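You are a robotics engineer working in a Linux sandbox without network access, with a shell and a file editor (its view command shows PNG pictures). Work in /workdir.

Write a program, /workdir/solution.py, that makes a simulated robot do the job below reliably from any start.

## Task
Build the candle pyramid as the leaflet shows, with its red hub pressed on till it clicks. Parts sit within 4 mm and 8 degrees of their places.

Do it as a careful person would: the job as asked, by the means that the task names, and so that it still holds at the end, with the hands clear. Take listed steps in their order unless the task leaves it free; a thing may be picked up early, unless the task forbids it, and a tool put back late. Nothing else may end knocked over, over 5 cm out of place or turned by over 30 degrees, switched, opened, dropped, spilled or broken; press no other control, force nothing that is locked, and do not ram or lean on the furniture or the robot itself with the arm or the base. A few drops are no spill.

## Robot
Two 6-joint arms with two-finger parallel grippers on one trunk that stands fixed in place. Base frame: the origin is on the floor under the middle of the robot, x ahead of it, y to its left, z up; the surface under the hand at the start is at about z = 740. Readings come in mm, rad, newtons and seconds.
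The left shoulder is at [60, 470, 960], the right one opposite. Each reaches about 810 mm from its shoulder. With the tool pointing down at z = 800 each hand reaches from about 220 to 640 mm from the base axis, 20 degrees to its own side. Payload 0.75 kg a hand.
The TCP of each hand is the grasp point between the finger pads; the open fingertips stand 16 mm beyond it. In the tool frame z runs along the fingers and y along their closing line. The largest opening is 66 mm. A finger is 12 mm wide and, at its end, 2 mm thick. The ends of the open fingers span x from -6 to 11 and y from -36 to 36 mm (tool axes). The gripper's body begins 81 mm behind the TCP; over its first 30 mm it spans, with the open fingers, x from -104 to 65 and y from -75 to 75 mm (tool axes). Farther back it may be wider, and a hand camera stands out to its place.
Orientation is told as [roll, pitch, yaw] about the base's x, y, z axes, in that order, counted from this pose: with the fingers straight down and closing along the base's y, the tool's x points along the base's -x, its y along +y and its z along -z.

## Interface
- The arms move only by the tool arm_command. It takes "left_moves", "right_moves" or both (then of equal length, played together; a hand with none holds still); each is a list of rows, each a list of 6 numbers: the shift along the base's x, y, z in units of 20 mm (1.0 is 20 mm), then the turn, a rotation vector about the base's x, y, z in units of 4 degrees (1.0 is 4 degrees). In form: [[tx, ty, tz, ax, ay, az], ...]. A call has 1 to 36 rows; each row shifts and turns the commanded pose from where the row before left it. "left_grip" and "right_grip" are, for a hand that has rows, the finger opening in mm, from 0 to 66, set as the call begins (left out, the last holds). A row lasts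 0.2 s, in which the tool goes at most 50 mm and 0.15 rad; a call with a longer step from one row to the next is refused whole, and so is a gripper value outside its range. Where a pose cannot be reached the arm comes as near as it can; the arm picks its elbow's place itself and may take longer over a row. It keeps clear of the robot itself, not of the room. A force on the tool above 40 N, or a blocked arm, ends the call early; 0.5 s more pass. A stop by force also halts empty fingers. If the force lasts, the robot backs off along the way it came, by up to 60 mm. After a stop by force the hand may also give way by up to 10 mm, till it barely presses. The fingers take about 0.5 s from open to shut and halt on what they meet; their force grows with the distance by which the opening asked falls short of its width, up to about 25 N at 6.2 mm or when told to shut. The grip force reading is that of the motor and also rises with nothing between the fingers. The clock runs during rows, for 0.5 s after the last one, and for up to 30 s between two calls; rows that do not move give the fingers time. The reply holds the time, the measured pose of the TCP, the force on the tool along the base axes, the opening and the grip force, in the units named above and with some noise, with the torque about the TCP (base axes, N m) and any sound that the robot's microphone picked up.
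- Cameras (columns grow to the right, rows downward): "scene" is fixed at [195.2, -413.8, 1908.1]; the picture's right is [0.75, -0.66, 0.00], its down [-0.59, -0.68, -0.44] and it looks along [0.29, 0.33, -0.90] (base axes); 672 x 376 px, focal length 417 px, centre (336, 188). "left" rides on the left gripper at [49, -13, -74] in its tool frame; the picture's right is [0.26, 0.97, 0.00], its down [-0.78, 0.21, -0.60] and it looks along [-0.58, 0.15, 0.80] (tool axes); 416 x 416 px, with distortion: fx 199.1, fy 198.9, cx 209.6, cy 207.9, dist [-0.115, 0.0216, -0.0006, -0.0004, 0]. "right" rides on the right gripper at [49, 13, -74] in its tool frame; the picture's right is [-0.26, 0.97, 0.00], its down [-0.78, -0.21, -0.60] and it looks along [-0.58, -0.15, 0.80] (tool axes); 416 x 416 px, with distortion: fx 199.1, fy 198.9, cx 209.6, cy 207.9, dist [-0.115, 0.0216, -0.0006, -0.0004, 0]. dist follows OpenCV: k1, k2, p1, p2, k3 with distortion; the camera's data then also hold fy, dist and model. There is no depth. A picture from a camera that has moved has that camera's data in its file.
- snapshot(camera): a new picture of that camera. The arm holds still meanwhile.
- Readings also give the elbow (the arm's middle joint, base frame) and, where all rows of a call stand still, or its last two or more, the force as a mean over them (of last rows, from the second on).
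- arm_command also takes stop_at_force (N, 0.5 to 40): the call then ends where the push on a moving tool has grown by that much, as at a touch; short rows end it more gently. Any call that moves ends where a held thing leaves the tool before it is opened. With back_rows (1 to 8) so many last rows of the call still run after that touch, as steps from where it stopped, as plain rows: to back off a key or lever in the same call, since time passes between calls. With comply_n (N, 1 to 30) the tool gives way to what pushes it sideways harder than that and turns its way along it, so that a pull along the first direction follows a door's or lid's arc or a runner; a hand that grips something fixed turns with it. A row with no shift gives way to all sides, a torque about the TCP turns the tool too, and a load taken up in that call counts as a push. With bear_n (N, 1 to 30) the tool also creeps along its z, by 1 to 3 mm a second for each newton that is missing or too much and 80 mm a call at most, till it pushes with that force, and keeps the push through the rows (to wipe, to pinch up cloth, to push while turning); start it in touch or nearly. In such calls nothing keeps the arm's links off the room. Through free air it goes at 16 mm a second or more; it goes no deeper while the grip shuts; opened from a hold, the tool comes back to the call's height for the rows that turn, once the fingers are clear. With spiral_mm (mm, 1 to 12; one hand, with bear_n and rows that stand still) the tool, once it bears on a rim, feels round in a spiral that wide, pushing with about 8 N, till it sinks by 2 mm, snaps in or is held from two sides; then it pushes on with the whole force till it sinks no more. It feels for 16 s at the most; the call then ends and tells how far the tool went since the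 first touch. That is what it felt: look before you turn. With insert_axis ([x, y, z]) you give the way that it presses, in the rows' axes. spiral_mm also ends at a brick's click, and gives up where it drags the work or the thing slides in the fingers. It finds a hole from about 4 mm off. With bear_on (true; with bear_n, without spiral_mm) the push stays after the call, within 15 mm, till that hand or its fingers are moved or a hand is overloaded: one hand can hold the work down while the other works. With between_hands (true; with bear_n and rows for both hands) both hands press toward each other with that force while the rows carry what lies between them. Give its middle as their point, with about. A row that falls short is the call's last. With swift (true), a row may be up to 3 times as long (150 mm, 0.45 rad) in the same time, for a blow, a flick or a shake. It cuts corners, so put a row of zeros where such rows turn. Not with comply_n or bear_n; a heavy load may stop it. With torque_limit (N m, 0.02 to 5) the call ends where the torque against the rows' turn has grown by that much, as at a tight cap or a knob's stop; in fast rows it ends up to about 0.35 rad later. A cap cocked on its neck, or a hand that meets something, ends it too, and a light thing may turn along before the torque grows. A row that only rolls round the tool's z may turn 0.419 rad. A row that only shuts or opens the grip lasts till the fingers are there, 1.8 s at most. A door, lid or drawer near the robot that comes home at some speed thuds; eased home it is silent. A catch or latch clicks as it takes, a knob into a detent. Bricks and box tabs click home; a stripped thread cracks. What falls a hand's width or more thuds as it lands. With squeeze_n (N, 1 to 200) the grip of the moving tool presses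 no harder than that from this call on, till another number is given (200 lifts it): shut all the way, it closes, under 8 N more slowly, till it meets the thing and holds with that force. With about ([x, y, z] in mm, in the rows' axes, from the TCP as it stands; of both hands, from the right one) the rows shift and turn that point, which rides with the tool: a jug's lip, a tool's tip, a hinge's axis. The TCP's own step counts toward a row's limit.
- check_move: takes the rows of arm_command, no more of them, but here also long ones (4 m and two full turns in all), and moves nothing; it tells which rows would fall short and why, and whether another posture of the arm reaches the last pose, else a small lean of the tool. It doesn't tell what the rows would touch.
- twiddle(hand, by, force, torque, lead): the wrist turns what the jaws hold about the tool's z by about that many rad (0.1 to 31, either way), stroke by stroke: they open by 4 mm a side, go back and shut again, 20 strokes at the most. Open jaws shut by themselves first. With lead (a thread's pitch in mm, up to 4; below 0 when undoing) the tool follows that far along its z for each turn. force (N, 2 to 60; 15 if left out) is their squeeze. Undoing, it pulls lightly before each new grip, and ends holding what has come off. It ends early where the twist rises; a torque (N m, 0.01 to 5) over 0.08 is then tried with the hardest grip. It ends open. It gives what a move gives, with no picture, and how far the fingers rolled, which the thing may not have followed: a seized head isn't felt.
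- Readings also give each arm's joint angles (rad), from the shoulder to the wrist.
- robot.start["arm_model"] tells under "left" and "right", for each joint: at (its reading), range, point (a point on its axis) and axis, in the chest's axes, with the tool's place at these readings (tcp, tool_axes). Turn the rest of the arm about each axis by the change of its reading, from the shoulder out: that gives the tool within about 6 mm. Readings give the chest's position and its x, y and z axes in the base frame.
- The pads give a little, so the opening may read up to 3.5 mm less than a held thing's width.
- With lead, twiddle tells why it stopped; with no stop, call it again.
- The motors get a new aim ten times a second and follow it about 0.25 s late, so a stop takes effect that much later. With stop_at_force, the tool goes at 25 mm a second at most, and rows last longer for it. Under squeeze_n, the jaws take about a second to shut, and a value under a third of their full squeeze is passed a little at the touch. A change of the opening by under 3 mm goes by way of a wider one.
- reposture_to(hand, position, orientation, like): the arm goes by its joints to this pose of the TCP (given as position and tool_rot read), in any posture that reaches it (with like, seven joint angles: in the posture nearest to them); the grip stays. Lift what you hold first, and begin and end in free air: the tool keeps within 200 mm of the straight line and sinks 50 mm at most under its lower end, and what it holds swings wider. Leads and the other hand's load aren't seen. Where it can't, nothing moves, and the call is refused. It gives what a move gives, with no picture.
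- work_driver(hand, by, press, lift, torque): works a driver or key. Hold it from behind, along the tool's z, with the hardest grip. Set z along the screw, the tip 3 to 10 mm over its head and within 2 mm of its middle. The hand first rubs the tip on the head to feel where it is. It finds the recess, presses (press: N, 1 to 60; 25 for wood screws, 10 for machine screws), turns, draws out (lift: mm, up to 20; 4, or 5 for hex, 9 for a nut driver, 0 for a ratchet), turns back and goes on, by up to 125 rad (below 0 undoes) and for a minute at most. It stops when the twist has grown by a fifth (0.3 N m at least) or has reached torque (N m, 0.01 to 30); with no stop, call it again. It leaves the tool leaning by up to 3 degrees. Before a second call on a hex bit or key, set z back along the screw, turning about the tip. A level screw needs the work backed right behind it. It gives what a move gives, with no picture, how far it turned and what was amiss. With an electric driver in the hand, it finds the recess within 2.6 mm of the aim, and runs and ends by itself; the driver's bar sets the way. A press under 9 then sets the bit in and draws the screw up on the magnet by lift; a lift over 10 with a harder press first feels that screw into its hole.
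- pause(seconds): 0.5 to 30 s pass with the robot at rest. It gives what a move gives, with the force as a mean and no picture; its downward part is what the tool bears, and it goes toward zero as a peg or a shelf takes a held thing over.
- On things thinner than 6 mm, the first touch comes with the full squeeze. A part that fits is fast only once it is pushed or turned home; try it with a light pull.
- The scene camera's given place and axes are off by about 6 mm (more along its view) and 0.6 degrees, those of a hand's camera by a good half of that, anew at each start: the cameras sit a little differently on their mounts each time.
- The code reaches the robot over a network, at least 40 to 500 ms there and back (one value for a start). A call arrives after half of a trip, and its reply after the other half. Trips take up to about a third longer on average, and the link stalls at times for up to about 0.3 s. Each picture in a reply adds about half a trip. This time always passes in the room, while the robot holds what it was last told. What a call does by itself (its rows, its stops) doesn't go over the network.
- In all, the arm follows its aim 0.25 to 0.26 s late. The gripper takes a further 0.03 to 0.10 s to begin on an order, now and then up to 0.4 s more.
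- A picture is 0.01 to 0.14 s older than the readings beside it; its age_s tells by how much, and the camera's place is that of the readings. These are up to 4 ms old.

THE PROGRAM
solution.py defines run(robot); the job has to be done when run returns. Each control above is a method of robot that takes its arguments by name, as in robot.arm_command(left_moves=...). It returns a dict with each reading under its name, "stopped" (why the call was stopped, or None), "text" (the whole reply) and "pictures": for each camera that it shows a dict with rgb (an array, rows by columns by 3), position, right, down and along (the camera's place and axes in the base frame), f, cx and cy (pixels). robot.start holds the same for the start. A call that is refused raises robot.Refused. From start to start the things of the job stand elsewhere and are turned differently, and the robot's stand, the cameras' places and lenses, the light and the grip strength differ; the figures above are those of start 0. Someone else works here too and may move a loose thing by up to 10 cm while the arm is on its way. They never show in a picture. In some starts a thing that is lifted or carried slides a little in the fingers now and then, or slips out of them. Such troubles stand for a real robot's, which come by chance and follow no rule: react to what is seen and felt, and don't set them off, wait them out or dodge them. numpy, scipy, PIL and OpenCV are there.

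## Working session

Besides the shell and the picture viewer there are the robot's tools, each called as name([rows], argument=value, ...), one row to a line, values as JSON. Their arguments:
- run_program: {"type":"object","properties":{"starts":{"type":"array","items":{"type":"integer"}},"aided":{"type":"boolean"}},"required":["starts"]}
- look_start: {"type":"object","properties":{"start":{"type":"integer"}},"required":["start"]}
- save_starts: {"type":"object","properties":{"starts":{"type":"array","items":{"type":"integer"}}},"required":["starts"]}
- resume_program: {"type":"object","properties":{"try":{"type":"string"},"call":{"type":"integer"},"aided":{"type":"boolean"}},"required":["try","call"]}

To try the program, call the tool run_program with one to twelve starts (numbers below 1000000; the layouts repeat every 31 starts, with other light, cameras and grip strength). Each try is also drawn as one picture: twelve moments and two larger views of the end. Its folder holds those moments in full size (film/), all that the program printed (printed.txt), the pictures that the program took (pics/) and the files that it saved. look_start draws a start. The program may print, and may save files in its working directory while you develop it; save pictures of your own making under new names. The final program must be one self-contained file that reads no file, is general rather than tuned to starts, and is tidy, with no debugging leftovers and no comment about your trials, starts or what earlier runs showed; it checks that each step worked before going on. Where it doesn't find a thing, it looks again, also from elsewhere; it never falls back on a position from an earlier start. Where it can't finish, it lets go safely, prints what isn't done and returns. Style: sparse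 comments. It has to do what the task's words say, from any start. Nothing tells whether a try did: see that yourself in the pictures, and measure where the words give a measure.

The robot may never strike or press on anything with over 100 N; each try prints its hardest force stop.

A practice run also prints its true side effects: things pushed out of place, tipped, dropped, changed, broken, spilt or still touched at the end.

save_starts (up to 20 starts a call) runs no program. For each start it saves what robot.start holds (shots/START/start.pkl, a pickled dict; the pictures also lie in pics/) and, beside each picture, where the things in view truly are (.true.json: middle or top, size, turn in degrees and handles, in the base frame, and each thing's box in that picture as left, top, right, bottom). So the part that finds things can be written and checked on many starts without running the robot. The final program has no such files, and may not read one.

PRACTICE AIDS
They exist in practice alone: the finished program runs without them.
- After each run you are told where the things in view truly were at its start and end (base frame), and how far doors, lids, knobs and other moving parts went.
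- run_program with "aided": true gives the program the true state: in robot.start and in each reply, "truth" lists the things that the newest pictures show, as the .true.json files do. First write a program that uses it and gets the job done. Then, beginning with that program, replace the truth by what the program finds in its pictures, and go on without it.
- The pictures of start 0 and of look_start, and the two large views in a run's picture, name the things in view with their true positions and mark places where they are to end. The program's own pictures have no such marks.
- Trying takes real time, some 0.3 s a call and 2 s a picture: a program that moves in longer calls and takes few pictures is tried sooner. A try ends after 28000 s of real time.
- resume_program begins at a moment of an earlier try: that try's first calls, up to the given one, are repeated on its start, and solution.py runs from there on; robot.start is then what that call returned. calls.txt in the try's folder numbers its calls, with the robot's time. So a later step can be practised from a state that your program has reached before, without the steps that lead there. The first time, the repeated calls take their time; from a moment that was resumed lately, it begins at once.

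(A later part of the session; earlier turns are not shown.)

```bash
cd /workdir && cat src/j_handle.py
```

```text
# ---------------------------------------------------------------- handling

def texture(pic, points):
    """The fine contrast that a picture shows on a grid of points, and which of them it sees."""
    rays = (points - pic.pose.p).reshape(-1, 3)
    seen = cast(pic.hiders, pic.pose.p, rays / norm(rays, axis=1, keepdims=True))[0] > norm(rays, axis=1)
    seen = cv2.erode(np.float32(seen.reshape(points.shape[:2]) & pic.inside(pic.project(points))), np.ones((3, 3)))
    light = pic.lookup(np.log(pic.rgb[..., 0] + 12), points) * seen
    fine, coarse = (cv2.GaussianBlur(light, (0, 0), s) / (cv2.GaussianBlur(seen, (0, 0), s) + 1e-3) for s in (1.2, 5))
    return (fine - coarse) * seen, seen


def rack_rise(before, after, rack, place):
    """How much better two pictures agree if the rack around a place rose with the hand than if it stayed."""
    def overlap(a, b):
        return cv2.matchTemplate(np.pad(a, 4), b, cv2.TM_CCORR)

    (x, y, z), middle = rack.shape.corners.max(0) + (6, 6, 0), rack.pose.local(place.p)[0]
    along, across = np.arange(max(-x, middle - 110), min(x, middle + 110), 1.5), np.arange(-y, y, 1.5)
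    points = rack.pose(np.concatenate(np.meshgrid(along, across, [z]), -1))
    was, seen = texture(before, points)
    risen, stayed = ((overlap(was, now) / np.sqrt((overlap(was ** 2, shown) + 1) * (overlap(seen, now ** 2) + 1))).max()
                     for now, shown in (texture(after, at) for at in ((after.pose * before.pose.inv())(points), points)))
    return risen - stayed


def astray(body, pics):
    """Whether the pictures show that a body is not where it is thought to be."""
    fits = [pic.fits[body] for pic in pics if body in pic.fits]
    return any(fit.bad for fit in fits) and not any(fit.good for fit in fits)


class Handler(Planner):
    def sits_badly(self, body):
        if body.kind not in TILT_LIMITS or self.covered(body) or body.reseatings > 2:
            return False
        weights = (0.25, 0.25, 1) if body.kind == "yoke" else (0.7, 0.7, 1)
        return norm(body.seat.local(body.local.p) * weights) > 3.5 or body.local.tilt() > TILT_LIMITS[body.kind] * DEG

    def confirm(self, arm, body):
        """Looks at a body and makes sure that it is still about where it was."""
        pic = self.look(arm.name, [body])
        fit = pic.fits.get(body)
        if body.lost or fit and fit.count > 25 and fit.support < 0.4 and not body.seat:
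            if body is not self.other(arm).held:
                self.lose(body)
                self.discover(pic, [body.kind])
            raise Trouble(f"the {body.kind} is not where it was")
        return pic

    def approach(self, arm, body, grip, tolerance):
        """Brings the open fingers around a body."""
        start, opening = arm.solve(body.pose * grip * backed(BACK_OFF)), {arm.name + "_grip": PARTS[body.kind].opening}
        if body is self.other(arm).held:
            self.follow(arm, self.route(arm, start), **opening)
        else:
            self.travel(arm, start, **opening)
        if not body.seat:
            body.loosen(variances((2, 2, 0.3), (0.3, 0.3, 2)))
        for distance in (14, 0):
            self.confirm(arm, body)
            self.reach(arm, body.pose * grip * backed(distance), tolerance + distance / 10)

    def clasp(self, arm, body, grip):
        """Closes the fingers on a body; gives the last picture before that."""
        self.approach(arm, body, grip, 0.8)
        pic = self.confirm(arm, body)
        self.log("at grip", arm.pose.twist_to(body.pose * grip))  #DEV
        if norm(arm.pose.p - (body.pose * grip).p) > 1.3:
            self.reach(arm, body.pose * grip, 1)
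        self.grip(arm, 0, squeeze_n=6)
        self.grip(arm, 0, squeeze_n=200)
        self.log("closed", arm.width, arm.pose.twist_to(body.pose * grip))  #DEV
        return pic

    def hold(self, arm, body, grip):
        """Notes that a body is in the hand, lined up by the pads."""
        local = arm.pose.inv() * body.pose
        across = np.round(grip.R[:, 1] * 0.75) if body.kind == "vane" else grip.R[:, 1]
        centred = Pose(R=turn_onto(local.R @ across, EY) @ local.R)
        contact = grip(PAD)
        body.put(arm, centred.shifted(local(contact) * (1, 0, 1) - centred(contact)), variances(0, 0))
        body.seat, body.trust, body.slid = None, 0.8, False
        arm.held, arm.held_width = body, arm.width
        self.unsettle(arm, 1.0, 2.0)

    def rack_of(self, body):
        """The rack in which a part stands, if any."""
        racks = [rack for rack in self.of_kind("rack") if rack.shape is RACKS.get(body.kind, False)
                 and (np.abs(rack.pose.local(body.pose.p)) < rack.shape.corners.max(0) + 15).all()]
        return racks[0] if racks and not body.parent and body.pose.tilt() < 10 * DEG else None

    def draw_out(self, arm, place, rack):
        """Lifts the held part out of its hole; leaning a little toward a rack's middle, it does not bind in it."""
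        lean = rack.pose.R @ np.clip(rack.pose.local(place.p) * (-0.1, -0.1, 0), -1.5, 1.5) * DEG if rack else 0
        righted = Pose(place.p, turn_onto(place.R[:, 2], unit(EZ + lean)) @ place.R)
        first, last = (15, PARTS["yoke"].rise) if arm.held.kind == "yoke" else (3, 40)
        self.slide(arm, self.aim(arm, righted, first), 1.5, free=False, settle=0)
        self.slide(arm, self.aim(arm, righted, last), 5, free=False)

    def pick(self, arm, body, grip):
        part = PARTS[body.kind]
        self.tag = "pick " + body.kind  #DEV
        before = self.clasp(arm, body, grip)
        place, rack, caught = body.pose, self.rack_of(body), -4.5 < arm.width - part.thickness < 6.5
        pegged = body.parent or rack or body.kind in RACKS and place.tilt() < 8 * DEG
        either_face = body.kind == "vane" and not pegged and abs(place.R[2, 2]) > 0.6
        overturned = either_face and (not caught or (arm.width < TAB_WIDTH) != (place.R[2, 2] < 0))
        if overturned:
            body.put(None, place * OVERTURNED, variances(3, 3))
            grip = OVERTURNED.inv() * grip
            self.log("overturned")  #DEV
        if not caught:
            self.let_go(arm, part.opening)
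            if not overturned or self.setbacks % 2:
                self.lose(body)
            raise Trouble(f"the {body.kind} is not in the grip")
        self.hold(arm, body, grip)
        self.unsettle(arm, 3.0 * overturned, 3.0 * overturned)
        if pegged:
            self.draw_out(arm, place, rack)
        else:
            self.slide(arm, arm.pose.shifted(EZ * 38), 5, free=False)
        was = body.local  #DEV
        after = self.look(arm.name, [body])
        self.log("lifted", arm.width, was.twist_to(body.local), *["rise", float(rack_rise(before, after, rack, place))] if rack else ())  #DEV
        if rack and rack_rise(before, after, rack, place) > 0.1:
            self.reach(arm, self.aim(arm, place, 19), 0.8, body.local.p, 3)
            self.lower(arm, self.aim(arm, place, 0), 1.5, 1.0)
            self.relax(arm)
            body.put(None, place, variances((4, 4, 1), (2, 2, 4)))
            arm.held = None
            self.let_go(arm, part.opening)
            raise Trouble(f"the {body.kind} sticks in its rack")

    def hand_over(self, giver):
        """Lets the other hand take the held part from the opposite side."""
        body, taker, part = giver.held, self.other(giver), PARTS[giver.held.kind]
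        self.tag = "hand over"  #DEV
        best = self.handing(giver)
        if not best:
            raise Trouble("no place to change hands")
        _, pose, grip = best
        self.log("meeting", best[0], pose.p.round(), pose.tilt() / DEG, grip(PAD).round())  #DEV
        self.park(taker)
        self.travel(giver, giver.solve(pose * body.local.inv()))
        self.unsettle(giver, 1.5, 2)
        self.clasp(taker, body, grip)
        if abs(taker.width - part.thickness) > 2.5:
            self.let_go(taker, part.opening)
            raise Trouble(f"the {body.kind} is not in the grip")
        self.hold(taker, body, grip)
        giver.held = None
        self.let_go(giver, part.opening)
        self.park(giver)
        self.look(taker.name, [body])

    def unsettle(self, arm, mm, degrees):
        """Allows for the held part having slid or swung between the fingers."""
        to_origin = lever(arm.held.local.p - PAD + 5 * EZ)
        arm.held.loosen(to_origin @ variances(mm * vec(1, 0.3, 1), degrees * vec(0.6, 1, 0.6)) @ to_origin.T)

    def let_go(self, arm, opening):
        self.grip(arm, opening, squeeze_n=200)
        self.slide(arm, arm.pose * backed(BACK_OFF), 8, free=False)

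    def aim(self, arm, goal, height):
        """The tool's pose that holds its part this high over a goal."""
        part, body = PARTS[arm.held.kind], arm.held
        now = goal.inv() * body.pose
        turn = heading((turn_onto(now.R[:, 2], EZ) @ now.R)[:, 0])
        turn -= wrap(turn, part.period) if part.period else 0
        return (goal * turned(turn) * body.local.inv()).shifted(EZ * height)

    def hover(self, arm, goal, rise):
        """Carries the held part to above a goal."""
        cost, poses = self.settings(arm, arm.held, goal, rise)
        if not np.isfinite(cost[0]):
            raise Trouble("the place is out of reach")
        self.travel(arm, arm.solve((poses[0] * arm.held.local.inv()).shifted(EZ * rise)))
        self.unsettle(arm, 1.5, 2)

    def put_down(self, arm, places):
        """Sets the held part on the table, at the best of these (cost, pose)."""
        body = arm.held
        self.tag = "down " + body.kind  #DEV
        best = cheapest((cost + effort, place, pose) for cost, place in places
                        for effort, pose in [self.release(arm, place)])
        if not best:
            raise Trouble("no place on the table")
        _, place, pose = best
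        self.log("put down", body.kind, best[0], place.p.round(), place.tilt() / DEG)  #DEV
        self.hover(arm, pose, 30)
        self.look(arm.name)
        self.reach(arm, self.aim(arm, pose, 6), 1.5, body.local.p, 5)
        self.lower(arm, self.aim(arm, pose, -4), 1.5)
        self.relax(arm)
        sinking = turn_onto(body.pose.R[:, 2], place.R[:, 2])
        body.put(None, Pose((*body.pose.p[:2], place.p[2]), sinking @ body.pose.R), variances((4, 4, 1), (2, 2, 4)))
        arm.held = None
        self.let_go(arm, PARTS[body.kind].opening)
        self.confirm(arm, body)

    def shove(self, arm, body, start, stroke):
        """Sweeps the shut fingertips over the table."""
        self.tag = "shove"  #DEV
        body.failures += 1
        on_body = body.pose.inv() * start
        self.travel(arm, arm.solve(start.shifted(35 * EZ)), **{arm.name + "_grip": 0})
        self.confirm(arm, body)
        self.reach(arm, (body.pose * on_body).shifted(12 * EZ), 3)
        self.confirm(arm, body)
        low = (body.pose * on_body).shifted(-4 * EZ)
        self.lower(arm, low, 3)
        self.log("down", arm.force, arm.pose.p - low.p)  #DEV
        self.lower(arm, low.shifted(stroke), 3)
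        self.log("shoved", arm.force, stroke, arm.pose.p - low.p)  #DEV
        self.slide(arm, arm.pose.shifted(40 * EZ - 8 * unit(stroke)), 8, free=False)
        body.local = body.local.shifted(stroke - 16 * unit(stroke))
        self.lose(body)

    def inspect(self, arm):
        """Looks with both hands at the held part and at what it goes onto."""
        near = dict(tree=["turntable"], yoke=["turntable", "pillar"], hub=["turntable", "yoke"],
                    vane=["turntable", "yoke", "hub", "vane"])
        bodies = [self.base, arm.held] + [body for body in self.of_kind(*near.get(arm.held.kind, ())) if body.seat]
        rotor = self.rotor.local
        pics = [self.look(name, bodies) for name in (arm.name, OTHER[arm.name])]
        if astray(self.host(arm.held.kind), pics):
            self.lose(self.base)
            raise Trouble("the pyramid is not where it was")
        if astray(arm.held, pics):
            arm.held.slid = True
            raise Trouble(f"the {arm.held.kind} slid in the fingers")
        if self.seated("vane") and norm(rotor.twist_to(self.rotor.local)[3:]) > 25 * DEG:
            raise Trouble("the wheel has turned")
        if arm.held.kind == "yoke" and any(map(self.sits_badly, self.seated("pillar"))):
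            raise Trouble("a pillar leans")

    def push(self, arm, seat, goal, wobble):
        """Lowers the held part toward a pose of the tool; gives the height over its seat that it is then seen at."""
        host = self.host(arm.held.kind)
        step = max(0.5 if wobble else 1.5, norm(goal.p - arm.pose.p) / 30)
        self.lower(arm, goal, step, wobble, 5 if arm.held is self.hub else 1)
        self.unsettle(arm, 1.0, 2.5 if wobble and arm.held.kind == "vane" else 1.5)
        self.base.loosen(variances((0.2, 0.2, 0), (0, 0, 0.1)))
        if host is not self.base or arm.held.kind == "yoke":
            self.sway(0.5, 3)
        self.inspect(arm)
        self.report(arm, host, seat, "pushed")  #DEV
        return (host.pose * seat).local(arm.held.pose.p)[2]

    def press_home(self, arm, seat, height):
        """Pushes a part that has entered its seat to the bottom, the hub until it clicks; tells if it got there."""
        kind = arm.held.kind
        for k, beyond in enumerate((5, 10, 16, 24, 34) if kind == "hub" else (3, 8, 15)):
            if self.clicked() if kind == "hub" else height < 1.3:
                return True
            place = self.host(kind).pose * seat
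            goal = self.aim(arm, self.upright(place) if kind in ("hub", "vane") else place, -beyond)
            height = self.push(arm, seat, goal, 1.0 * (k > 0))
        return (self.clicked() or height < 1.8) if kind == "hub" else height < 2.8

    def clicked(self):
        return "snap" in self.heard or "click" in self.heard

    def thread_yoke(self, arm, seat):
        """Lowers the yoke over the tip of the shaft, which may lean."""
        for height in (215, 213, 196):
            goal = self.aim(arm, self.base.pose * seat, 0)
            goal = goal.shifted(self.rotor.pose((0, 0, height)) - (goal * arm.held.local).p)
            self.reach(arm, goal, 1, arm.held.local.p, 5, vec(1, 1, 0.3))
            self.inspect(arm)
            self.report(arm, self.base, seat, "thread")  #DEV
        self.reach(arm, self.aim(arm, self.base.pose * seat, PARTS["yoke"].entry + 9), 2, arm.held.local.p, 3)

    def oversee(self, arm, seat):
        """Has the other hand watch the held part and its seat from the side."""
        body = arm.held
        reach, distance = (100, 220) if body.kind == "yoke" else (30, 150)
        target = (self.host(body.kind).pose * seat)((0, 0, PARTS[body.kind].rise - HOVER))
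        skin = body.pose(body.shape.skin)
        near = np.exp(-norm(skin - target, axis=1) / reach)
        rim = target + 9 * level(QUARTERS) + 3 * EZ
        points = [*self.random.choice(skin, 8, p=near / near.sum()), *rim]
        self.watch(self.other(arm), target, points, distance, target - arm.camera.pose.p)

    def insert(self, arm, seat):
        body = arm.held
        part, host = PARTS[body.kind], self.host(body.kind)
        self.tag = "set " + body.kind  #DEV
        self.hover(arm, host.pose * seat, part.rise)
        self.oversee(arm, seat)
        self.inspect(arm)
        self.report(arm, host, seat, "far")  #DEV
        if body.kind == "yoke":
            self.thread_yoke(arm, seat)
        self.reach(arm, self.aim(arm, host.pose * seat, part.entry + 6), 2, body.local.p, 5)
        self.heard, stuck = "", 0
        for attempt in range(12):
            self.inspect(arm)
            self.report(arm, host, seat, "over")  #DEV
            stray = self.random.normal(0, 0.7 * (attempt > 3), 3) * (1, 1, 0)
            place = (host.pose * seat).shifted(stray)
            self.reach(arm, self.aim(arm, place, part.entry + 3), 0.6, body.local.p, 5, vec(1, 1, 0.3))
            height = self.push(arm, seat, self.aim(arm, place, part.entry - 7), 1.5 * (attempt > 0))
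            entered = height < part.entry - 2.5 or self.clicked()
            if entered and self.press_home(arm, seat, height):
                break
            now = (host.pose * seat).local(body.pose.p)[2]
            # Fingers that hold a part too low keep it from going home; it is let go and checked.
            stuck += entered and body.kind in ("tree", "candle", "vane") and now < 0.4 * part.entry
            if stuck > 1:
                break
            self.slide(arm, arm.pose.shifted(EZ * (5 + max(part.entry - now, 0))), 5, free=False)
            self.unsettle(arm, 0.7, 1)
            if attempt % 4 == 3:
                self.unrest += 0.6
                self.unsettle(arm, 2, 4)
                self.oversee(arm, seat)
        else:
            raise Trouble(f"the {body.kind} does not go in")
        self.relax(arm)
        body.put(host, host.pose.inv() * body.pose, variances(1.5, 2))
        body.seat, body.trust, arm.held = seat, 0.4, None
        self.let_go(arm, part.opening)
        self.tag = "done " + body.kind  #DEV
        self.turns = 0
        if body.kind in (*ROTOR, "yoke"):
            self.sway(1, 4)
        for name in HANDS:
            self.look(name)
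        self.log("sits", body.kind, "after", attempt + 1, seat.local(body.local.p), body.local.tilt() / DEG, body.trust)  #DEV

    def twist(self, arm, grip, angle):
        """Turns the rotor with a light grip on its column."""
        self.approach(arm, self.rotor, grip, 1.5)
        self.grip(arm, 0, squeeze_n=5)
        angles = np.linspace(0, angle, int(abs(angle) / DEG / 3) + 3)[1:]
        self.play(arm, arm.solve(self.base.pose * turned(angles) * self.rotor.local * grip), free=False, settle=3)
        self.relax(arm)
        self.let_go(arm, PARTS["turntable"].opening)

    def nudge(self, arm, tools):
        """Dips the shut fingers between two vanes and takes them along an arc."""
        self.travel(arm, arm.solve(tools[0] * backed(60)), **{arm.name + "_grip": 0})
        self.look(arm.name)
        eased = tools[6].shifted(10 * unit(tools[5].p - tools[6].p))
        path = [arm.q]
        for tool in (tools[0] * backed(60), *tools, eased, eased * backed(60)):
            path += list(joint_line(path[-1], arm.solve(tool), 9))
        if not self.play(arm, np.array(path[1:]), free=False):
            raise Trouble("the arm was stopped")

    def turn_rotor(self, angle):
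        self.tag = "turn"  #DEV
        by_vane = bool(self.seated("vane"))
        planner, most = (self.nudging, 125 * DEG) if by_vane else (self.twisting, 80 * DEG)
        self.turns += 1
        for step in np.clip(angle, -most, most) * vec(1, 0.75, 0.5, 0.3):
            best = cheapest(planner(arm, step) for arm in self.arms.values() if not arm.held)
            if best:
                break
        else:
            raise Trouble("the rotor is out of reach")
        self.turns -= step != angle
        _, arm, way = best
        before = self.rotor.local  #DEV
        self.park(self.other(arm))
        if by_vane:
            self.nudge(arm, way)
        else:
            self.twist(arm, way, step)
        self.rotor.local = turned(step) * self.rotor.local
        self.sway(1, 5)
        if by_vane:
            top = self.hub.pose((0, 0, 40))
            self.watch(arm, top, top + 95 * level(np.arange(12) * np.pi / 6), 200)
        self.look(arm.name)
        self.log("turned", arm.name, step / DEG, before.twist_to(self.rotor.local))  #DEV

    def straighten(self):
        """Takes hold of a seated vane and brings the leaning rotor back over the middle, where it stays."""
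        self.tag = "straighten"  #DEV
        taking = self.taking(self.seated("vane"))
        if not taking:
            return self.turn_rotor(30 * DEG)
        _, arm, body, grip = taking
        body.failures += 1
        self.approach(arm, body, grip, 1.2)
        self.grip(arm, 0, squeeze_n=6)
        self.reach(arm, arm.pose.shifted((self.upright(body.pose).p - body.pose.p) * (1, 1, 0)), 1.2, step=1.5)
        self.sway(1.5, 4, rotvec(turn_onto(self.rotor.local.R[:, 2], EZ))[:2])
        self.let_go(arm, PARTS["vane"].opening)
        self.look(arm.name)
```

```bash
cd /workdir && cat src/k_build.py
```

```text
# ---------------------------------------------------------------- the job

class Builder(Handler):
    def __init__(self, robot):
        super().__init__(robot)
        self.passed_on, self.missed, self.setbacks, self.reviewed = [], [], 0, False
        self.mishaps = Trouble, robot.Refused, ValueError, IndexError

    def audit(self):
        """Takes back the parts that, also at a second look, have left their seats or sit badly."""
        doubtful = [body for body in self.seated(*STEPS) if body.trust < 0 or self.sits_badly(body)]
        for body in doubtful:
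            self.log("doubt", body.kind, body.trust, body.seat.local(body.local.p), body.local.tilt() / DEG)  #DEV
            body.put(body.parent, Pose(body.seat.p, turn_onto(body.local.R[:, 2], EZ) @ body.local.R), variances(2, 3))
            body.trust = 0.1
        if doubtful and not self.base.lost:
            self.base.loosen(variances((3, 3, 0), (0, 0, 3)))
            self.review(doubtful[:2])
        for body in doubtful:
            if body.trust < 0:
                self.lose(body)
            elif self.sits_badly(body):
                self.log("sits badly", body.kind, body.seat.local(body.local.p), body.local.tilt() / DEG)  #DEV
                body.seat = None
                body.reseatings += 1

    def find(self, bodies):
        """Makes sure that the base and one of these bodies are known; looks for parts that have just gone astray."""
        needed = [body for body in self.of_kind("base", *STEPS)
                  if body.lost and (body in (self.base, *bodies) or body not in self.missed)]
        if needed:
            self.thorough = True
            for arm in self.arms.values():
                self.park(arm)
            self.discover(self.look("scene"), LANDMARKS)
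            self.search(needed, 3 if any(not body.lost for body in bodies) and not self.base.lost else 12)
        self.missed = [body for body in self.bodies if body.lost]
        if self.base.lost or all(body.lost for body in bodies) and self.free_seats(bodies[0].kind):
            self.setbacks += 2
            raise Trouble("not found")

    def make_room(self):
        """Shifts a vane that lies where the base would stand much better; tells whether it did."""
        bar = min([self.site_cost(self.base.pose)] + [cost for cost, _ in self.base_sites()]) - 2.5
        for body in self.loose("vane") if bar > 0 else ():
            if norm(body.pose.p - self.base.pose.p) < 280 and body.pose.tilt() > 15 * DEG and not body.failures:
                with self.supposing(gone=[body]):
                    helps = any(cost < bar for cost, _ in self.base_sites())
                if helps and self.taking([body]):
                    return self.shift([body])
        return False

    def move_base(self):
        """Brings a base that stands awkwardly for the arms to a better place; tells whether it did."""
        places = [place for place in self.base_sites() if place[0] < self.site_cost(self.base.pose) - 1.5]
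        self.log("site", self.base.pose.p.round(), self.site_cost(self.base.pose), [(round(float(c), 1), p.p[:2]) for c, p in places[:1]])  #DEV
        options = []
        for arm in self.arms.values() if places else ():
            costs, grips = self.takings(arm, self.base)
            for cost, place in places[:6]:
                total = cost + costs + self.settings(arm, self.base, place, 30, np.isfinite(costs))[0]
                options.append((total.min(), arm, grips[total.argmin()]))
        best = cheapest(options)
        if best:
            self.base.failures += 1
            self.pick(best[1], self.base, best[2])
            self.put_down(best[1], places)
        return bool(best)

    def shift(self, bodies):
        """Takes up one of these parts, or shoves one, or takes up one that is in their way; tells whether it could."""
        taking = self.taking(bodies)
        for body in () if taking else bodies:
            way = self.shoving(body)
            if way:
                self.shove(way[1], body, *way[2:])
                self.find([body])
                return True
        taking = taking or self.taking([other for other in map(self.blocker, bodies) if other])
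        if not taking:
            return False
        _, arm, body, grip = taking
        costs, grips = self.takings(arm, body, None, PARTS[body.kind].plain)
        if np.isfinite(costs.min()):
            costs, grips = costs[np.isfinite(costs)], grips[np.isfinite(costs)]
            totals = [costs + onward for onward, _ in self.stopovers(arm, body, grips)]
            grip = grips[np.min(totals or [costs], 0).argmin()]
        body.failures += 1
        self.pick(arm, body, grip)
        return True

    def set_aside(self, arm):
        body = arm.held
        places = self.base_sites() if body is self.base else self.stopovers(arm, body, body.local.inv()[None])
        self.put_down(arm, [(np.min(cost), place) for cost, place in places])

    def clear_ground(self, kind):
        """Shifts a later part that would be hard to take beside the grown pyramid; tells whether there was one."""
        for body in self.loose(*STEPS[STEPS.index(kind) + 1:]):
            with self.supposing(due=body):
                later = self.taking([body], rolled=body.failures > 0)
            if later and later[0] > 5 and not body.failures:
                now = self.taking([body], rolled=False)
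                later = not now or now[0] > later[0] - 2
            if not later and body.failures < 4 and self.shift([body]):
                return True
        return False

    def deliver(self, arm):
        """Seats the held part, or else turns the rotor for it or puts it down."""
        body = arm.held
        if body.slid:
            self.unsettle(arm, 2, 3)
            self.look(arm.name, [body])
        if body is self.base:
            return self.set_aside(arm)
        if body.kind == "vane" and body.local.R[2, 2] > 0.55 and self.setbacks % 4 < 3:
            return self.hand_over(arm)
        self.find([body])
        best = None
        if body.kind == self.next_step() and self.setbacks % 3 < 2:
            best = cheapest((costs[0] + bool(angle), seat, angle)
                            for (_, seat, angle), costs in self.seatings(body, {arm: True}).items())
        if not best:
            self.set_aside(arm)
        elif best[2]:
            self.turn_rotor(best[2])
        else:
            self.insert(arm, best[1])

    def advance(self, kind):
        """One piece of work toward seating the next part of this kind."""
        self.find([body for body in self.of_kind(kind) if not body.seat])
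        if kind != self.next_step():
            return
        if kind == "turntable" and self.base.failures < 3 and (self.make_room() or self.move_base()):
            return
        if kind in ("turntable", "pillar", "yoke", "hub") and not self.seated(kind) and self.clear_ground(kind):
            return
        loose = self.loose(kind)
        # A seat beyond one arm's reach can be filled by the other arm from a seat that both reach.
        seated = [body for body in self.seated(kind) if kind in ("pillar", "candle") and body not in self.passed_on]
        plans = self.plan(kind, loose + seated) if loose else []
        self.log(kind, [(round(float(p[0]), 2), p[1].name, round(p[5] / DEG)) for p in plans])  #DEV
        if not plans:
            if not self.shift(loose):
                for body in loose:
                    body.loosen(variances(5, 6))
                    self.lose(body)
                raise Trouble("out of reach")
            return
        _, arm, body, grip, seat, angle = (min if kind in ROTOR else max)(plans, key=lambda plan: plan[0])
        if angle:
            return self.turn_rotor(angle)
        if body.seat:
            self.passed_on.append(body)
        self.log("take", body.pose.p.round(), body.pose.tilt() / DEG, "grip", grip(PAD).round(), np.arccos(-grip.R[2, 2]) / DEG)  #DEV
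        body.failures += 1
        self.pick(arm, body, grip)
        self.insert(arm, seat)
        body.failures -= 1

    def withdraw(self):
        """Gets both hands clear after something went wrong."""
        self.floor = TABLE_Z
        for arm in self.arms.values():
            with contextlib.suppress(*self.mishaps):
                self.relax(arm)
            with contextlib.suppress(*self.mishaps):
                if self.clearance(arm, arm.q[None])[0] < 20:
                    if arm.held:
                        self.slide(arm, arm.pose.shifted(EZ * PARTS[arm.held.kind].rise), 5, free=False)
                    else:
                        self.let_go(arm, max(arm.width, 19))

    def lean(self):
        return norm(self.base.pose.local(self.hub.pose.p)[:2])

    def review(self, bodies):
        """Looks from both sides at the whole pyramid, and closely at these parts of it."""
        for arm in self.arms.values():
            self.park(arm)
        self.tag = "review"  #DEV
        self.sway(1, 1)
        for arm in self.arms.values():
            if not arm.held:
                self.view(arm, self.base.pose((0, 0, 120)), 280, 25 * DEG)
                self.look(arm.name)
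                for body in bodies:
                    top = body.pose((0, 0, body.shape.corners[:, 2].max() if body is self.hub else 10))
                    with contextlib.suppress(Trouble):
                        self.watch(arm, top, top + 18 * level(QUARTERS) + 3 * EZ, 170)
                        self.look(arm.name)
                self.log("lean", self.base.pose.local(self.hub.pose.p))  #DEV
                self.park(arm)

    def proceed(self):
        """Does the next piece of work; tells whether all is done."""
        self.audit()
        holder, kind = next((arm for arm in self.arms.values() if arm.held), None), self.next_step()
        reviewed, self.reviewed = self.reviewed, False
        if holder:
            self.deliver(holder)
        elif kind:
            self.advance(kind)
        elif not reviewed:
            self.review([self.hub])
            self.reviewed = True
        elif self.lean() > 3:
            self.straighten()
        else:
            return True
        return False

    def build(self):
        record, rounds = 0, 0
        with contextlib.suppress(*self.mishaps):
            self.survey()
        while rounds < 20 and self.setbacks < 9:
            self.checkpoint()  #DEV
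            if len(self.seated(*STEPS)) > record:
                record, rounds, self.setbacks = len(self.seated(*STEPS)), 0, 0
            rounds += 1
            self.unrest = min(0.4 * self.setbacks, 1.5)
            try:
                if self.proceed():
                    return
            except self.mishaps as trouble:
                print(f"{self.next_step() or 'last look'}: {trouble}; trying again")
                self.setbacks += 1
                self.withdraw()

    def finish(self):
        """Puts down what is still held, clears the hands and tells how far the job got."""
        for arm in self.arms.values():
            for _ in range(3):
                with contextlib.suppress(*self.mishaps):
                    if arm.held:
                        self.set_aside(arm)
                with contextlib.suppress(*self.mishaps):
                    self.park(arm)
        missing = [f"{len(self.free_seats(kind))} x {kind}" for kind in STEPS if self.free_seats(kind)]
        missing += ["the rotor leans"] * bool(not missing and self.lean() > 4)
        print("Not in place: " + ", ".join(missing) if missing else "The pyramid is built.")


def run(robot):
    builder = Builder(robot)
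    builder.build()
    builder.finish()
```

```bash
cd /workdir && cat src/i_plan.py
```

```text
# ---------------------------------------------------------------- grips and seats

BACK_OFF, HOVER = 45, 18


class Part:
    """How a kind of part is held and where it sits.

    A hold is (point, finger depth beyond it, tilts of the tool, cost, roll about x).  Rolled holds serve to shift a
    part that no plain hold gets at.  `entry` is how far the part goes into its seat.
    """

    def __init__(self, shape, thickness, opening, turns, holds, host=None, seats=(), entry=0.0,
                 rise=None, azimuths=(0,)):
        self.thickness, self.opening, self.host, self.seats = thickness, opening, host, list(seats)
        self.entry, self.rise = entry, (rise or entry) + HOVER
        self.period = 2 * np.pi / turns if turns < 24 else 0
        self.turns = turned(np.arange(turns) * 2 * np.pi / turns)
        # A vane may be let go a little rolled, since it sinks back.
        self.releases = Pose([(0, 0, 0), (0, -0.7, 0.7)], rot_x(vec(0, -11) * DEG)) if shape is VANE else self.turns
        rows = [(*point, depth, tilt, flip, roll, azimuth, cost) for point, depth, tilts, cost, roll in holds
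                for tilt, flip, azimuth in itertools.product(tilts, (0, 1), azimuths)]
        *point, depth, tilt, flip, roll, azimuth, costs = np.array(rows).T
        costs += 0.3 * ((np.minimum(np.abs(tilt), 100) - 40) / 30) ** 2 + 0.4 * (tilt < 0) + 0.5 * flip
        R = rot_x(roll * DEG) @ tool_axes(azimuth * DEG, tilt * DEG, flip * np.pi)
        grips = Pose(np.transpose(point) - R @ PAD + R[..., 2] * depth[:, None], R)
        balls = hand_balls(opening)[hand_balls(opening)[:, 2] < -60]
        free = shape.gaps(grips(balls[:, :3]), balls[:, 3]) > 1
        for back in (0, 5, 10, 20):
            free &= (roll == 0) | (fingers(opening).gaps((grips * backed(back)).inv()(shape.skin), 0) > 1)
        self.grips, self.costs, self.plain = grips[free], costs[free], roll[free] == 0


def on_axis(height, depth, tilts, cost=0.0):
    return (0, 0, height), depth, tilts, cost, 0


ASKEW = (45, 60, 75, 90, 115, 135)
PILLAR_HOLDS = [on_axis(z, 7, (30, 45, 60, 75), (z - 70) / 200) for z in (70, 105, 130)] + [on_axis(105, 2.5, ASKEW, 1)]
VANE_HOLDS = [
    *[((x, 0, 5), 0, range(-60, 61, 15), (x / 16) ** 2, 0) for x in (3, 12, 21)],
    *[((x, 0, 4.6), 3 - abs(tilt) / 12, [tilt], 1 + bool(face) + abs(off) / 20, face + off) for x in (3, 12, 18, 26)
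      for tilt in range(-48, 49, 8) for face in (0, 90, 270) for off in (-30, -22, -14, -5, 5, 14, 22, 30)],
    *[((0, 0, -5), 0, range(-45, 46, 15), 1 + abs(off) / 20, 180 + off) for off in (-20, -10, 0, 10, 20)]]
TAB_WIDTH = 6.3
TILT_LIMITS = dict(tree=9, pillar=3.5, yoke=5.5, candle=9, vane=9)
PARTS = dict(
    base=Part(BASE, 15, 40, 3, [on_axis(32, 6, (15, 30, 45))], azimuths=range(0, 120, 15)),
    turntable=Part(TURNTABLE, 13, 40, 24, [on_axis(88, 7, (35, 50, 65, 80)), on_axis(70, 7, (50, 65, 80), 0.15)],
                   "base", [Pose((0, 0, 20))], 20),
    tree=Part(TREE, 27, 46, 24, [on_axis(22, 5, (15, 30, *ASKEW))],
              "turntable", [Pose((*xy, 29.7)) for xy in TREE_HOLES], 7.3),
    pillar=Part(PILLAR, 13, 34, 24, PILLAR_HOLDS, "base", [Pose((*xy, 8)) for xy in PILLAR_HOLES], 12),
    yoke=Part(YOKE, 12, 30, 3, [((0, r, 5.5), 0.5, (20, 30, 40, 50), 0, 0) for r in (34, 44)],
              "base", [Pose((0, 0, 170))], 12, 60, [-90]),
    candle=Part(CANDLE, 12, 34, 24, [on_axis(52, 7, (15, 30, 45, 60, 75)), on_axis(48, 2, ASKEW, 1)],
                "base", [Pose((*xy, 23.8)) for xy in CUPS], 12.7),
    hub=Part(HUB, 62.5, OPEN, 24, [on_axis(16, 6, (30, 45, 60, 75))], "turntable", [Pose((0, 0, 195))], 13),
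    vane=Part(VANE, 8, 19, 1, VANE_HOLDS, "hub", SLOTS, 16.4))


def strain(q):
    """A cost for joints near their limits, which grows steeply in the last bit before their stops."""
    margin = np.minimum(q - JOINT_LOW, JOINT_HIGH - q)
    cost = np.maximum(1 - margin / vec(0.2, 0.2, 0.6, 0.4, 0.3, 0.4), 0) ** 2 @ vec(1, 1, 2, 1, 1, 1)
    excess = np.maximum(-margin.min(-1), 0)
    return np.where(excess < 0.036, cost + 150 * excess, np.inf)


def cheapest(options):
    """The option (cost, ...) with the least finite cost, or None."""
    return min((option for option in options if np.isfinite(option[0])), key=lambda option: option[0], default=None)


class Planner(Mover):
    turns = 0

    def access(self, arm, body, poses, grips, rise, wanted=True):
        """Costs [pose, grip] of holding a body there, with room to leave upward with it and backward without it.

        A hand that would be tucked under the vanes is hard to get out, which costs extra.
        """
        part = PARTS[body.kind]
        tools = poses[:, None] * grips
        stations = [tools * backed(BACK_OFF * s) for s in (0, 0.4, 1)]
        stations += [tools.shifted(EZ * rise * s) for s in (0.5, 1) if rise]
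        q = np.array([arm.solve(station) for station in stations])
        least = 1 if body is arm.held else 3
        cost = np.where(wanted & (np.ptp(q, axis=0) < 0.9).all(-1), strain(q).max(0), np.inf)
        cost += sum(2 * (np.abs(q - posture).max(-1) < 0.2).any(0) for posture in arm.balked)
        cost += norm((q[0] - arm.ready) * JOINT_COST, axis=-1) / 1500 + self.random.random(cost.shape) * self.unrest
        room = np.full(cost.shape, 12.0)
        for k, station in enumerate(q):
            ok = np.isfinite(cost) & (room > least)
            if ok.any():
                width = part.opening if k < 3 else part.thickness
                room[ok] = np.minimum(room[ok], self.clearance(arm, station[ok], width, False, [body], 12, False, True))
        cost = np.where(room > least, cost + (1 - room / 12) ** 2, np.inf)
        ok = np.isfinite(cost) & (tools.p[..., 2] < TABLE_Z + 150)
        if ok.any() and self.seated("vane"):
            raised = [arm.solve(tools[ok].shifted(EZ * up)) for up in (75, 110, 150)]
            overhead = [self.clearance(arm, station, None, False, [body], 20, False) for station in raised]
            cost[ok] += np.clip(20 - np.min(overhead, 0), 0, 30) / 7
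        return cost

    def takings(self, arm, body, pose=None, wanted=True):
        """For each grip, the cost of taking a body with it and the tool's pose on the body."""
        part = PARTS[body.kind]
        cost = self.access(arm, body, (pose or body.pose) * part.turns, part.grips, 40, wanted)
        return cost.min(0) + part.costs, part.turns[cost.argmin(0)] * part.grips

    def settings(self, arm, body, goal, rise, wanted=True):
        """For each grip, or the one that the body is held with, the cost of setting it at a goal and its pose there."""
        part = PARTS[body.kind]
        grips = body.local.inv()[None] if body is arm.held else part.grips
        if goal.p[2] > TABLE_Z + 100:
            wanted = wanted & (np.abs(grips.R[:, 2, 1]) < 0.25) & (grips.R[:, 2, 2] < 0.3)
        cost = self.access(arm, body, goal.shifted(EZ * (body is arm.held)) * part.turns, grips, rise, wanted)
        return cost.min(0), goal * part.turns[cost.argmin(0)]

    def release(self, arm, place):
        """The cost and the pose of letting go at a place on the table."""
        poses = place * PARTS[arm.held.kind].releases
        cost = self.access(arm, arm.held, poses, arm.held.local.inv()[None], 30)[:, 0] + norm(poses.p - place.p, axis=1)
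        return cost.min(), poses[cost.argmin()]

    def taking(self, bodies, rolled=True):
        """The easiest way to take up one of these bodies, as (cost, arm, body, grip)."""
        for plain in (True, False)[:1 + rolled]:
            best = cheapest((costs.min() + 0.5 * body.failures, arm, body, grips[costs.argmin()])
                            for arm in self.arms.values() for body in bodies
                            for costs, grips in [self.takings(arm, body, None, PARTS[body.kind].plain == plain)])
            if best:
                return best
        return None

    @contextlib.contextmanager
    def supposing(self, angle=0.0, due=None, gone=(), empty=None):
        """Plans as if the rotor were turned, all built up to a body that is due, some bodies gone or a hand empty."""
        states = {node: dict(vars(node)) for node in [*self.bodies, *self.arms.values()]}
        if empty:
            empty.held = None
        self.rotor.local = turned(angle) * self.rotor.local
        for body in gone:
            body.shape = None
        for kind in STEPS[:STEPS.index(due.kind) + (due.kind == "vane")] if due else ():
            waiting = [body for body in self.of_kind(kind) if not body.seat and body is not due]
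            for body, seat in zip(waiting, self.free_seats(kind)):
                body.parent, body.local, body.seat = self.host(kind), seat, seat
        try:
            yield
        finally:
            for node, state in states.items():
                vars(node).update(state)

    def next_step(self):
        return next((kind for kind in STEPS if self.free_seats(kind)), None)

    def blocker(self, body):
        """The loose part that keeps both hands from this one, if there is one."""
        others = sorted(set(self.loose(*STEPS)) - {body},
                        key=lambda other: norm(other.pose(other.shape.centre) - body.pose.p))
        for k, other in enumerate(others[:5]):
            with self.supposing(gone=others[:k + 1]):
                if self.taking([body]) or self.shoving(body):
                    return other
        return None

    def seatings(self, body, wanted):
        """Costs of seating a body with each wanted grip of each arm, as {(arm, seat, turn of the rotor): costs}."""
        costs, tried = {}, set()
        for angle in sorted(np.arange(-160, 181, 20) * DEG, key=abs) if self.can_turn(body.kind) else [0]:
            effort = (0.4 + 0.6 * self.turns) * bool(angle) + 0.2 * abs(angle)
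            with self.supposing(angle):
                for (arm, grips), seat in itertools.product(wanted.items(), self.free_seats(body.kind)):
                    direction = arm, round((heading(seat.p) + angle) / DEG) % 360
                    if np.any(grips) and direction not in tried:
                        tried.add(direction)
                        goal, rise = self.host(body.kind).pose * seat, PARTS[body.kind].rise
                        costs[arm, seat, angle] = self.settings(arm, body, goal, rise, grips)[0] + effort
        return costs

    def can_turn(self, kind):
        return kind == "tree" or kind == "vane" and bool(self.seated(kind))

    def plan(self, kind, sources):
        """For each seat that can be filled, the best way as (cost, arm, body, grip, seat, turn of the rotor)."""
        takings = {(arm, body): self.takings(arm, body, None, PARTS[kind].plain)
                   for arm in self.arms.values() for body in sources}
        wanted = {arm: np.isfinite([takings[arm, body][0] for body in sources]).any(0) for arm in self.arms.values()}
        options = []
        for (arm, seat, angle), setting in self.seatings(sources[0], wanted).items():
            for body in sources:
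                total = takings[arm, body][0] + setting + 0.5 * body.failures + 3 * bool(body.seat)
                options.append((total.min(), arm, body, takings[arm, body][1][total.argmin()], seat, angle))
        plans = [cheapest(option for option in options if option[4] is seat) for seat in self.free_seats(kind)]
        return [plan for plan in plans if plan]

    def twisting(self, arm, angle):
        """The best grip for turning the rotor by its column, as (cost, arm, grip)."""
        rotor, part = self.rotor, PARTS["turntable"]
        grips = part.turns[:, None] * part.grips
        cost, start = np.broadcast_to(part.costs, grips.p.shape[:-1]), arm.solve(rotor.pose * grips)
        for share in (0, 0.5, 1.1):
            with self.supposing(angle * share):
                cost = cost + self.access(arm, rotor, rotor.pose * part.turns, part.grips, 0, np.isfinite(cost)) / 2
                cost[np.abs(arm.solve(rotor.pose * grips) - start).max(-1) > 2.2] = np.inf
        return cost.min(), arm, grips[np.unravel_index(cost.argmin(), cost.shape)]

    def nudging(self, arm, angle):
        """The best way for shut fingers to push a seated vane round, as (cost, arm, poses of the tool)."""
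        way = np.sign(angle)
        gaps = [heading(vane.pose.R[:, 0]) - way * 30 * DEG for vane in self.seated("vane")]
        gap, azimuth, tilt, roll = combinations(gaps, np.arange(-90, 91, 30) * DEG, vec(15, 30, 45) * DEG, QUARTERS)
        arcs = np.linspace(0, angle + way * 14 * DEG, 7)
        tips = self.hub.pose((0, 0, 33)) + 100 * level(gap + arcs[:, None])
        tools = Pose(tips, tool_axes(azimuth, tilt, roll)) * Pose((-1, 0, 16))
        stations = [(arcs[k], arm.solve(tools[k] * backed(back)))
                    for k, back in ((0, 0), (6, 0), (2, 0), (4, 0), (0, 60), (6, 60))]
        q = np.array([station for _, station in stations])
        cost = strain(q).max(0) + norm((q[0] - arm.ready) * JOINT_COST, axis=-1) / 1000
        cost = np.where((np.ptp(q, axis=0) < 1.2).all(-1), cost, np.inf)
        room = np.full(len(cost), 12.0)
        for arc, station in stations:
            ok = np.isfinite(cost) & (room > 5)
            if ok.any():
                with self.supposing(arc):
                    room[ok] = np.minimum(room[ok], self.clearance(arm, station[ok], 0, False, (), 12, False))
        cost = np.where(room > 5, cost + 2 * (1 - room / 12) ** 2 + self.random.random(len(cost)) * self.unrest, np.inf)
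        return cost.min(), arm, tools[:, cost.argmin()]

    def handing(self, giver):
        """Where the other hand can best take over a part that is held from below, as (cost, pose, grip)."""
        body, taker, part = giver.held, self.other(giver), PARTS[giver.held.kind]
        held = body.local.inv()[None]
        facing = part.plain & (part.grips.R[..., 2] @ held.R[0, :, 2] < -0.6)
        grips = part.grips[facing]
        low, high = (270, -300, TABLE_Z + 100, -np.pi, 0, -np.pi), (520, 300, TABLE_Z + 350, np.pi, np.pi, np.pi)
        draws = self.random.uniform(low, high, (4000, 6))
        poses = Pose(draws[:, :3], tool_axes(*draws[:, 3:].T))
        aside = np.maximum(280 - norm((poses.p - self.base.pose.p)[:, :2], axis=1), 0) / 50
        aside += (poses.p[:, 2] - TABLE_Z) / 300
        cost = strain(giver.solve(poses * held)) + strain(taker.solve(poses[:, None] * grips)).min(1, initial=np.inf)
        best = np.argsort(cost + aside)[:60]
        cost = self.access(giver, body, poses[best], held, 0) + self.access(taker, body, poses[best], grips, 0)
        cost += part.costs[facing] + aside[best, None] + grips.R[..., 2] @ held.R[0, :, 2] * 3
        return cheapest((cost[k, j], poses[best[k]], grips[j]) for k, j in np.ndindex(cost.shape))

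    def room_around(self, body, poses, cap):
        """The room between a body at each pose and the other things; none outside the area that they span."""
        points = poses(body.shape.skin)
        room = self.distances(points.reshape(-1, 3), np.full(points.size // 3, float(cap)), [body])
        inside = (points[..., :2] @ self.table[:, :2].T + self.table[:, 2]).max((-2, -1)) < 10
        return room.reshape(points.shape[:-1]).min(-1) * inside

    def stopovers(self, arm, body, grips):
        """Free places for a part, each with the costs of putting it there with these grips and seating it later."""
        part, places, draw = PARTS[body.kind], [], np.random.default_rng(self.setbacks)
        needs = dict.fromkeys(self.arms.values(), np.full(len(part.costs), np.inf))
        with self.supposing(due=None if body.kind == self.next_step() else body, empty=arm):
            for (taker, _, _), costs in self.seatings(body, dict.fromkeys(needs, part.plain)).items():
                needs[taker] = np.minimum(needs[taker], costs + part.costs)
        rests = [rest for rest in RESTS if rest.kind == body.kind and rest.on_table]
        usual, rare = ([rest.pose for rest in rests if rest.rare == rare] for rare in (False, True))
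        as_held = body.pose.R, tool_axes(0, 0.5, 0) @ grips.R[0].T
        anyhow = [Pose(-EZ * (body.shape.corners @ R[2]).min(), R) for R in as_held]
        for poses in (usual, rare, anyhow):
            for pose in poses:
                count = 1500 if len(part.turns.p) > 3 else 10000
                points = draw.uniform((250, -400, TABLE_Z), (580, 560, TABLE_Z), (count, 3))
                spots = Pose(points, rot_z(draw.uniform(0, 2 * np.pi, count))) * pose
                spots = spots[self.distances(spots(body.shape.centre[None])[:, 0], np.full(count, 30.0), [body]) > 22]
                cost = strain(arm.solve(spots[:, None, None] * part.releases[::4, None] * grips)).min((1, 2))
                spots, cost = spots[np.isfinite(cost)], cost[np.isfinite(cost)]
                around = spots[:, None, None] * part.turns[::4, None]
                cost += np.min([(strain(taker.solve(around * part.grips[need < 20])) + need[need < 20])
                                .min((1, 2), initial=20) for taker, need in needs.items()], 0)
                cost += np.maximum(250 - norm(spots.p - self.base.pose.p, axis=1), 0) / 40 + draw.random(len(cost))
                cost += self.remoteness(spots)
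                spots = spots[np.argsort(cost)]
                for first in range(0, len(cost), 40):
                    if sum(costs.min() < 6 for costs, _ in places) > 5 or len(places) > 150:
                        break
                    places += self.rated(arm, body, grips, spots[first:first + 40], needs)
            if places:
                break
        return sorted(places, key=lambda place: place[0].min())[:10]

    def rated(self, arm, body, grips, spots, needs):
        """Those stopovers at which there is room for the part and the hand."""
        part, room = PARTS[body.kind], self.room_around(body, spots, 50)
        spots, room = spots[room > 14], room[room > 14]
        if not len(room):
            return []
        releases, around = ((spots[:, None] * turns).flat() for turns in (part.releases, part.turns))
        costs = self.access(arm, body, releases, grips, 30).reshape(len(room), -1, len(grips.p)).min(1)
        with self.supposing(due=body, empty=arm):
            onward = np.min([(self.access(taker, body, around, part.grips, 40, need < 20) + need)
                             .reshape(len(room), -1).min(1, initial=16) for taker, need in needs.items()], 0)
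        costs += (onward - room / 50 + self.remoteness(spots))[:, None]
        return [(cost, spot) for cost, spot in zip(costs, spots) if np.isfinite(cost.min())]

    def remoteness(self, spots):
        return np.maximum(self.stretch(spots.p) - 580, 0) / 30

    def stretch(self, points):
        return np.min([norm(points - arm.shoulder, axis=-1) for arm in self.arms.values()], 0)

    def site_cost(self, pose):
        """How awkward it is for the two arms to build on a base that stands here."""
        left, right = (norm((pose.p - self.arms[name].shoulder)[:2]) for name in HANDS)
        askew = abs(wrap(heading(pose.R[:, 0]) - 30 * DEG, 120 * DEG))
        cups = pose(np.column_stack([CUPS, np.zeros(3)]))
        far_cup = norm((cups[cups[:, 1].argmax()] - self.arms["left"].shoulder)[:2])
        extra = np.interp(left, (675, 705), (0, 3.5)) + 20 * (pose.tilt() > 2.5 * DEG)
        excess = np.maximum(vec(left - 560, right - 590, far_cup - 685, askew / DEG - 15), 0)
        return extra + excess @ (1 / vec(50, 40, 15, 12))

    def base_sites(self):
        """The best free places for the base, each with a cost."""
        places = []
        for x, y in zip(*combinations(np.arange(340, 600, 10.0), np.arange(-220, 140, 10.0))):
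            place = min((Pose((x, y, TABLE_Z), rot_z(yaw * DEG)) for yaw in (30, 42)), key=self.site_cost)
            room = self.room_around(self.base, place, 40)
            if room > 10:
                places.append((self.site_cost(place) + 2 * (1 - room / 40) ** 2, place))
        return sorted(places, key=lambda place: place[0])[:12]

    def shoving(self, body):
        """A way for shut fingertips to push a lying vane to where it can be taken, as (cost, arm, pose, stroke)."""
        if body.kind != "vane" or body.pose.tilt() < 15 * DEG:
            return None
        azimuth, tilt, roll = combinations(np.arange(-80, 81, 10) * DEG, np.arange(10, 56, 5) * DEG, QUARTERS)
        hands = Pose(R=tool_axes(azimuth, tilt, roll)) * Pose(-PAD)
        middle = body.pose((52, 0, 4))
        skin = body.pose(body.shape.skin) - middle
        options = []
        for angle, length in itertools.product((0, 12, 60, 90, 120, 168, 180, 192, 240, 270, 300, 348), (35, 60)):
            way = level(heading(body.pose.R[:, 0]) + angle * DEG)
            moved = [body.pose.shifted(way * length * share) for share in (0, 0.3, 0.6, 1)]
            rooms = [self.room_around(body, pose, 20) for pose in moved]
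            gap = 20 - (skin[np.abs(skin @ cross(EZ, way)) < 8] @ way).min()
            start, stroke = hands.shifted(vec(*(middle - gap * way)[:2], TABLE_Z + 3)), way * (length + 16)
            for arm in self.arms.values() if min(rooms[1:]) >= min(rooms[0], 4) else ():
                steps = 0, stroke / 2, stroke, 35 * EZ, stroke + 35 * EZ
                q = np.array([arm.solve(start.shifted(step)) for step in steps])
                cost = strain(q).max(0) + tilt / 2
                best = np.argsort(cost)[:min(np.isfinite(cost).sum(), 60)]
                if len(best):
                    room = np.min([self.clearance(arm, station[best], 0, False, [body], 12, False) for station in q], 0)
                    cost = np.where(room > -1, cost[best] - room / 4, np.inf)
                    if np.isfinite(cost.min()):
                        gain = self.stretch(moved[0]((20, 0, 0))) - self.stretch(moved[-1]((20, 0, 0)))
                        onward = min(self.takings(taker, body, moved[-1])[0].min() for taker in self.arms.values())
                        onward = min(onward, 30 - gain / 5 if gain > 15 else np.inf)
                        options.append((cost.min() + onward - rooms[-1] / 10, arm, start[best[cost.argmin()]], stroke))
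        return cheapest(options)

    def watch(self, arm, target, points, distance=150, across=None):
        """Brings a free hand's camera to where it sees most of these points, best across another line of sight."""
        q, distances, directions = self.viewpoints(arm, target, distance * vec(1, 1.3, 1.8, 2.4), vec(20, 35, 50) * DEG)
        cost = np.log(distances) + np.abs(directions[:, 2] + 0.5) + 0.5 * strain(q)
        cost += self.random.random(len(q)) * self.unrest
        if across is not None:
            cost += 1.5 * (directions @ unit(across * (1, 1, 0))) ** 2
        worker = self.other(arm)
        scene = [(worker.shape, worker.pose), *worker.solids(arm.name)]
        scene += [(body.shape, body.pose) for body in self.bodies if not body.lost and body is not worker.held]
        cameras = arm.pose_at(q) * arm.camera.local
        for point in points:
            rays = cameras.p - point
            local = (cameras.inv() * Pose(point)).p
            hidden = np.abs(local[:, :2]).max(1) > 0.95 * local[:, 2]
            hidden |= cast(scene, point, rays / norm(rays, axis=1, keepdims=True))[0] < distances
            own = [(shape, arm.camera.local.inv()) for shape in (fingers(OPEN - 6), hand_body(OPEN))]
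            hidden |= cast(own, np.zeros(3), local / norm(local, axis=1, keepdims=True))[1] >= 0
            cost += 4 / len(points) * hidden
        self.travel_to_best(arm, q, cost, 22)
```

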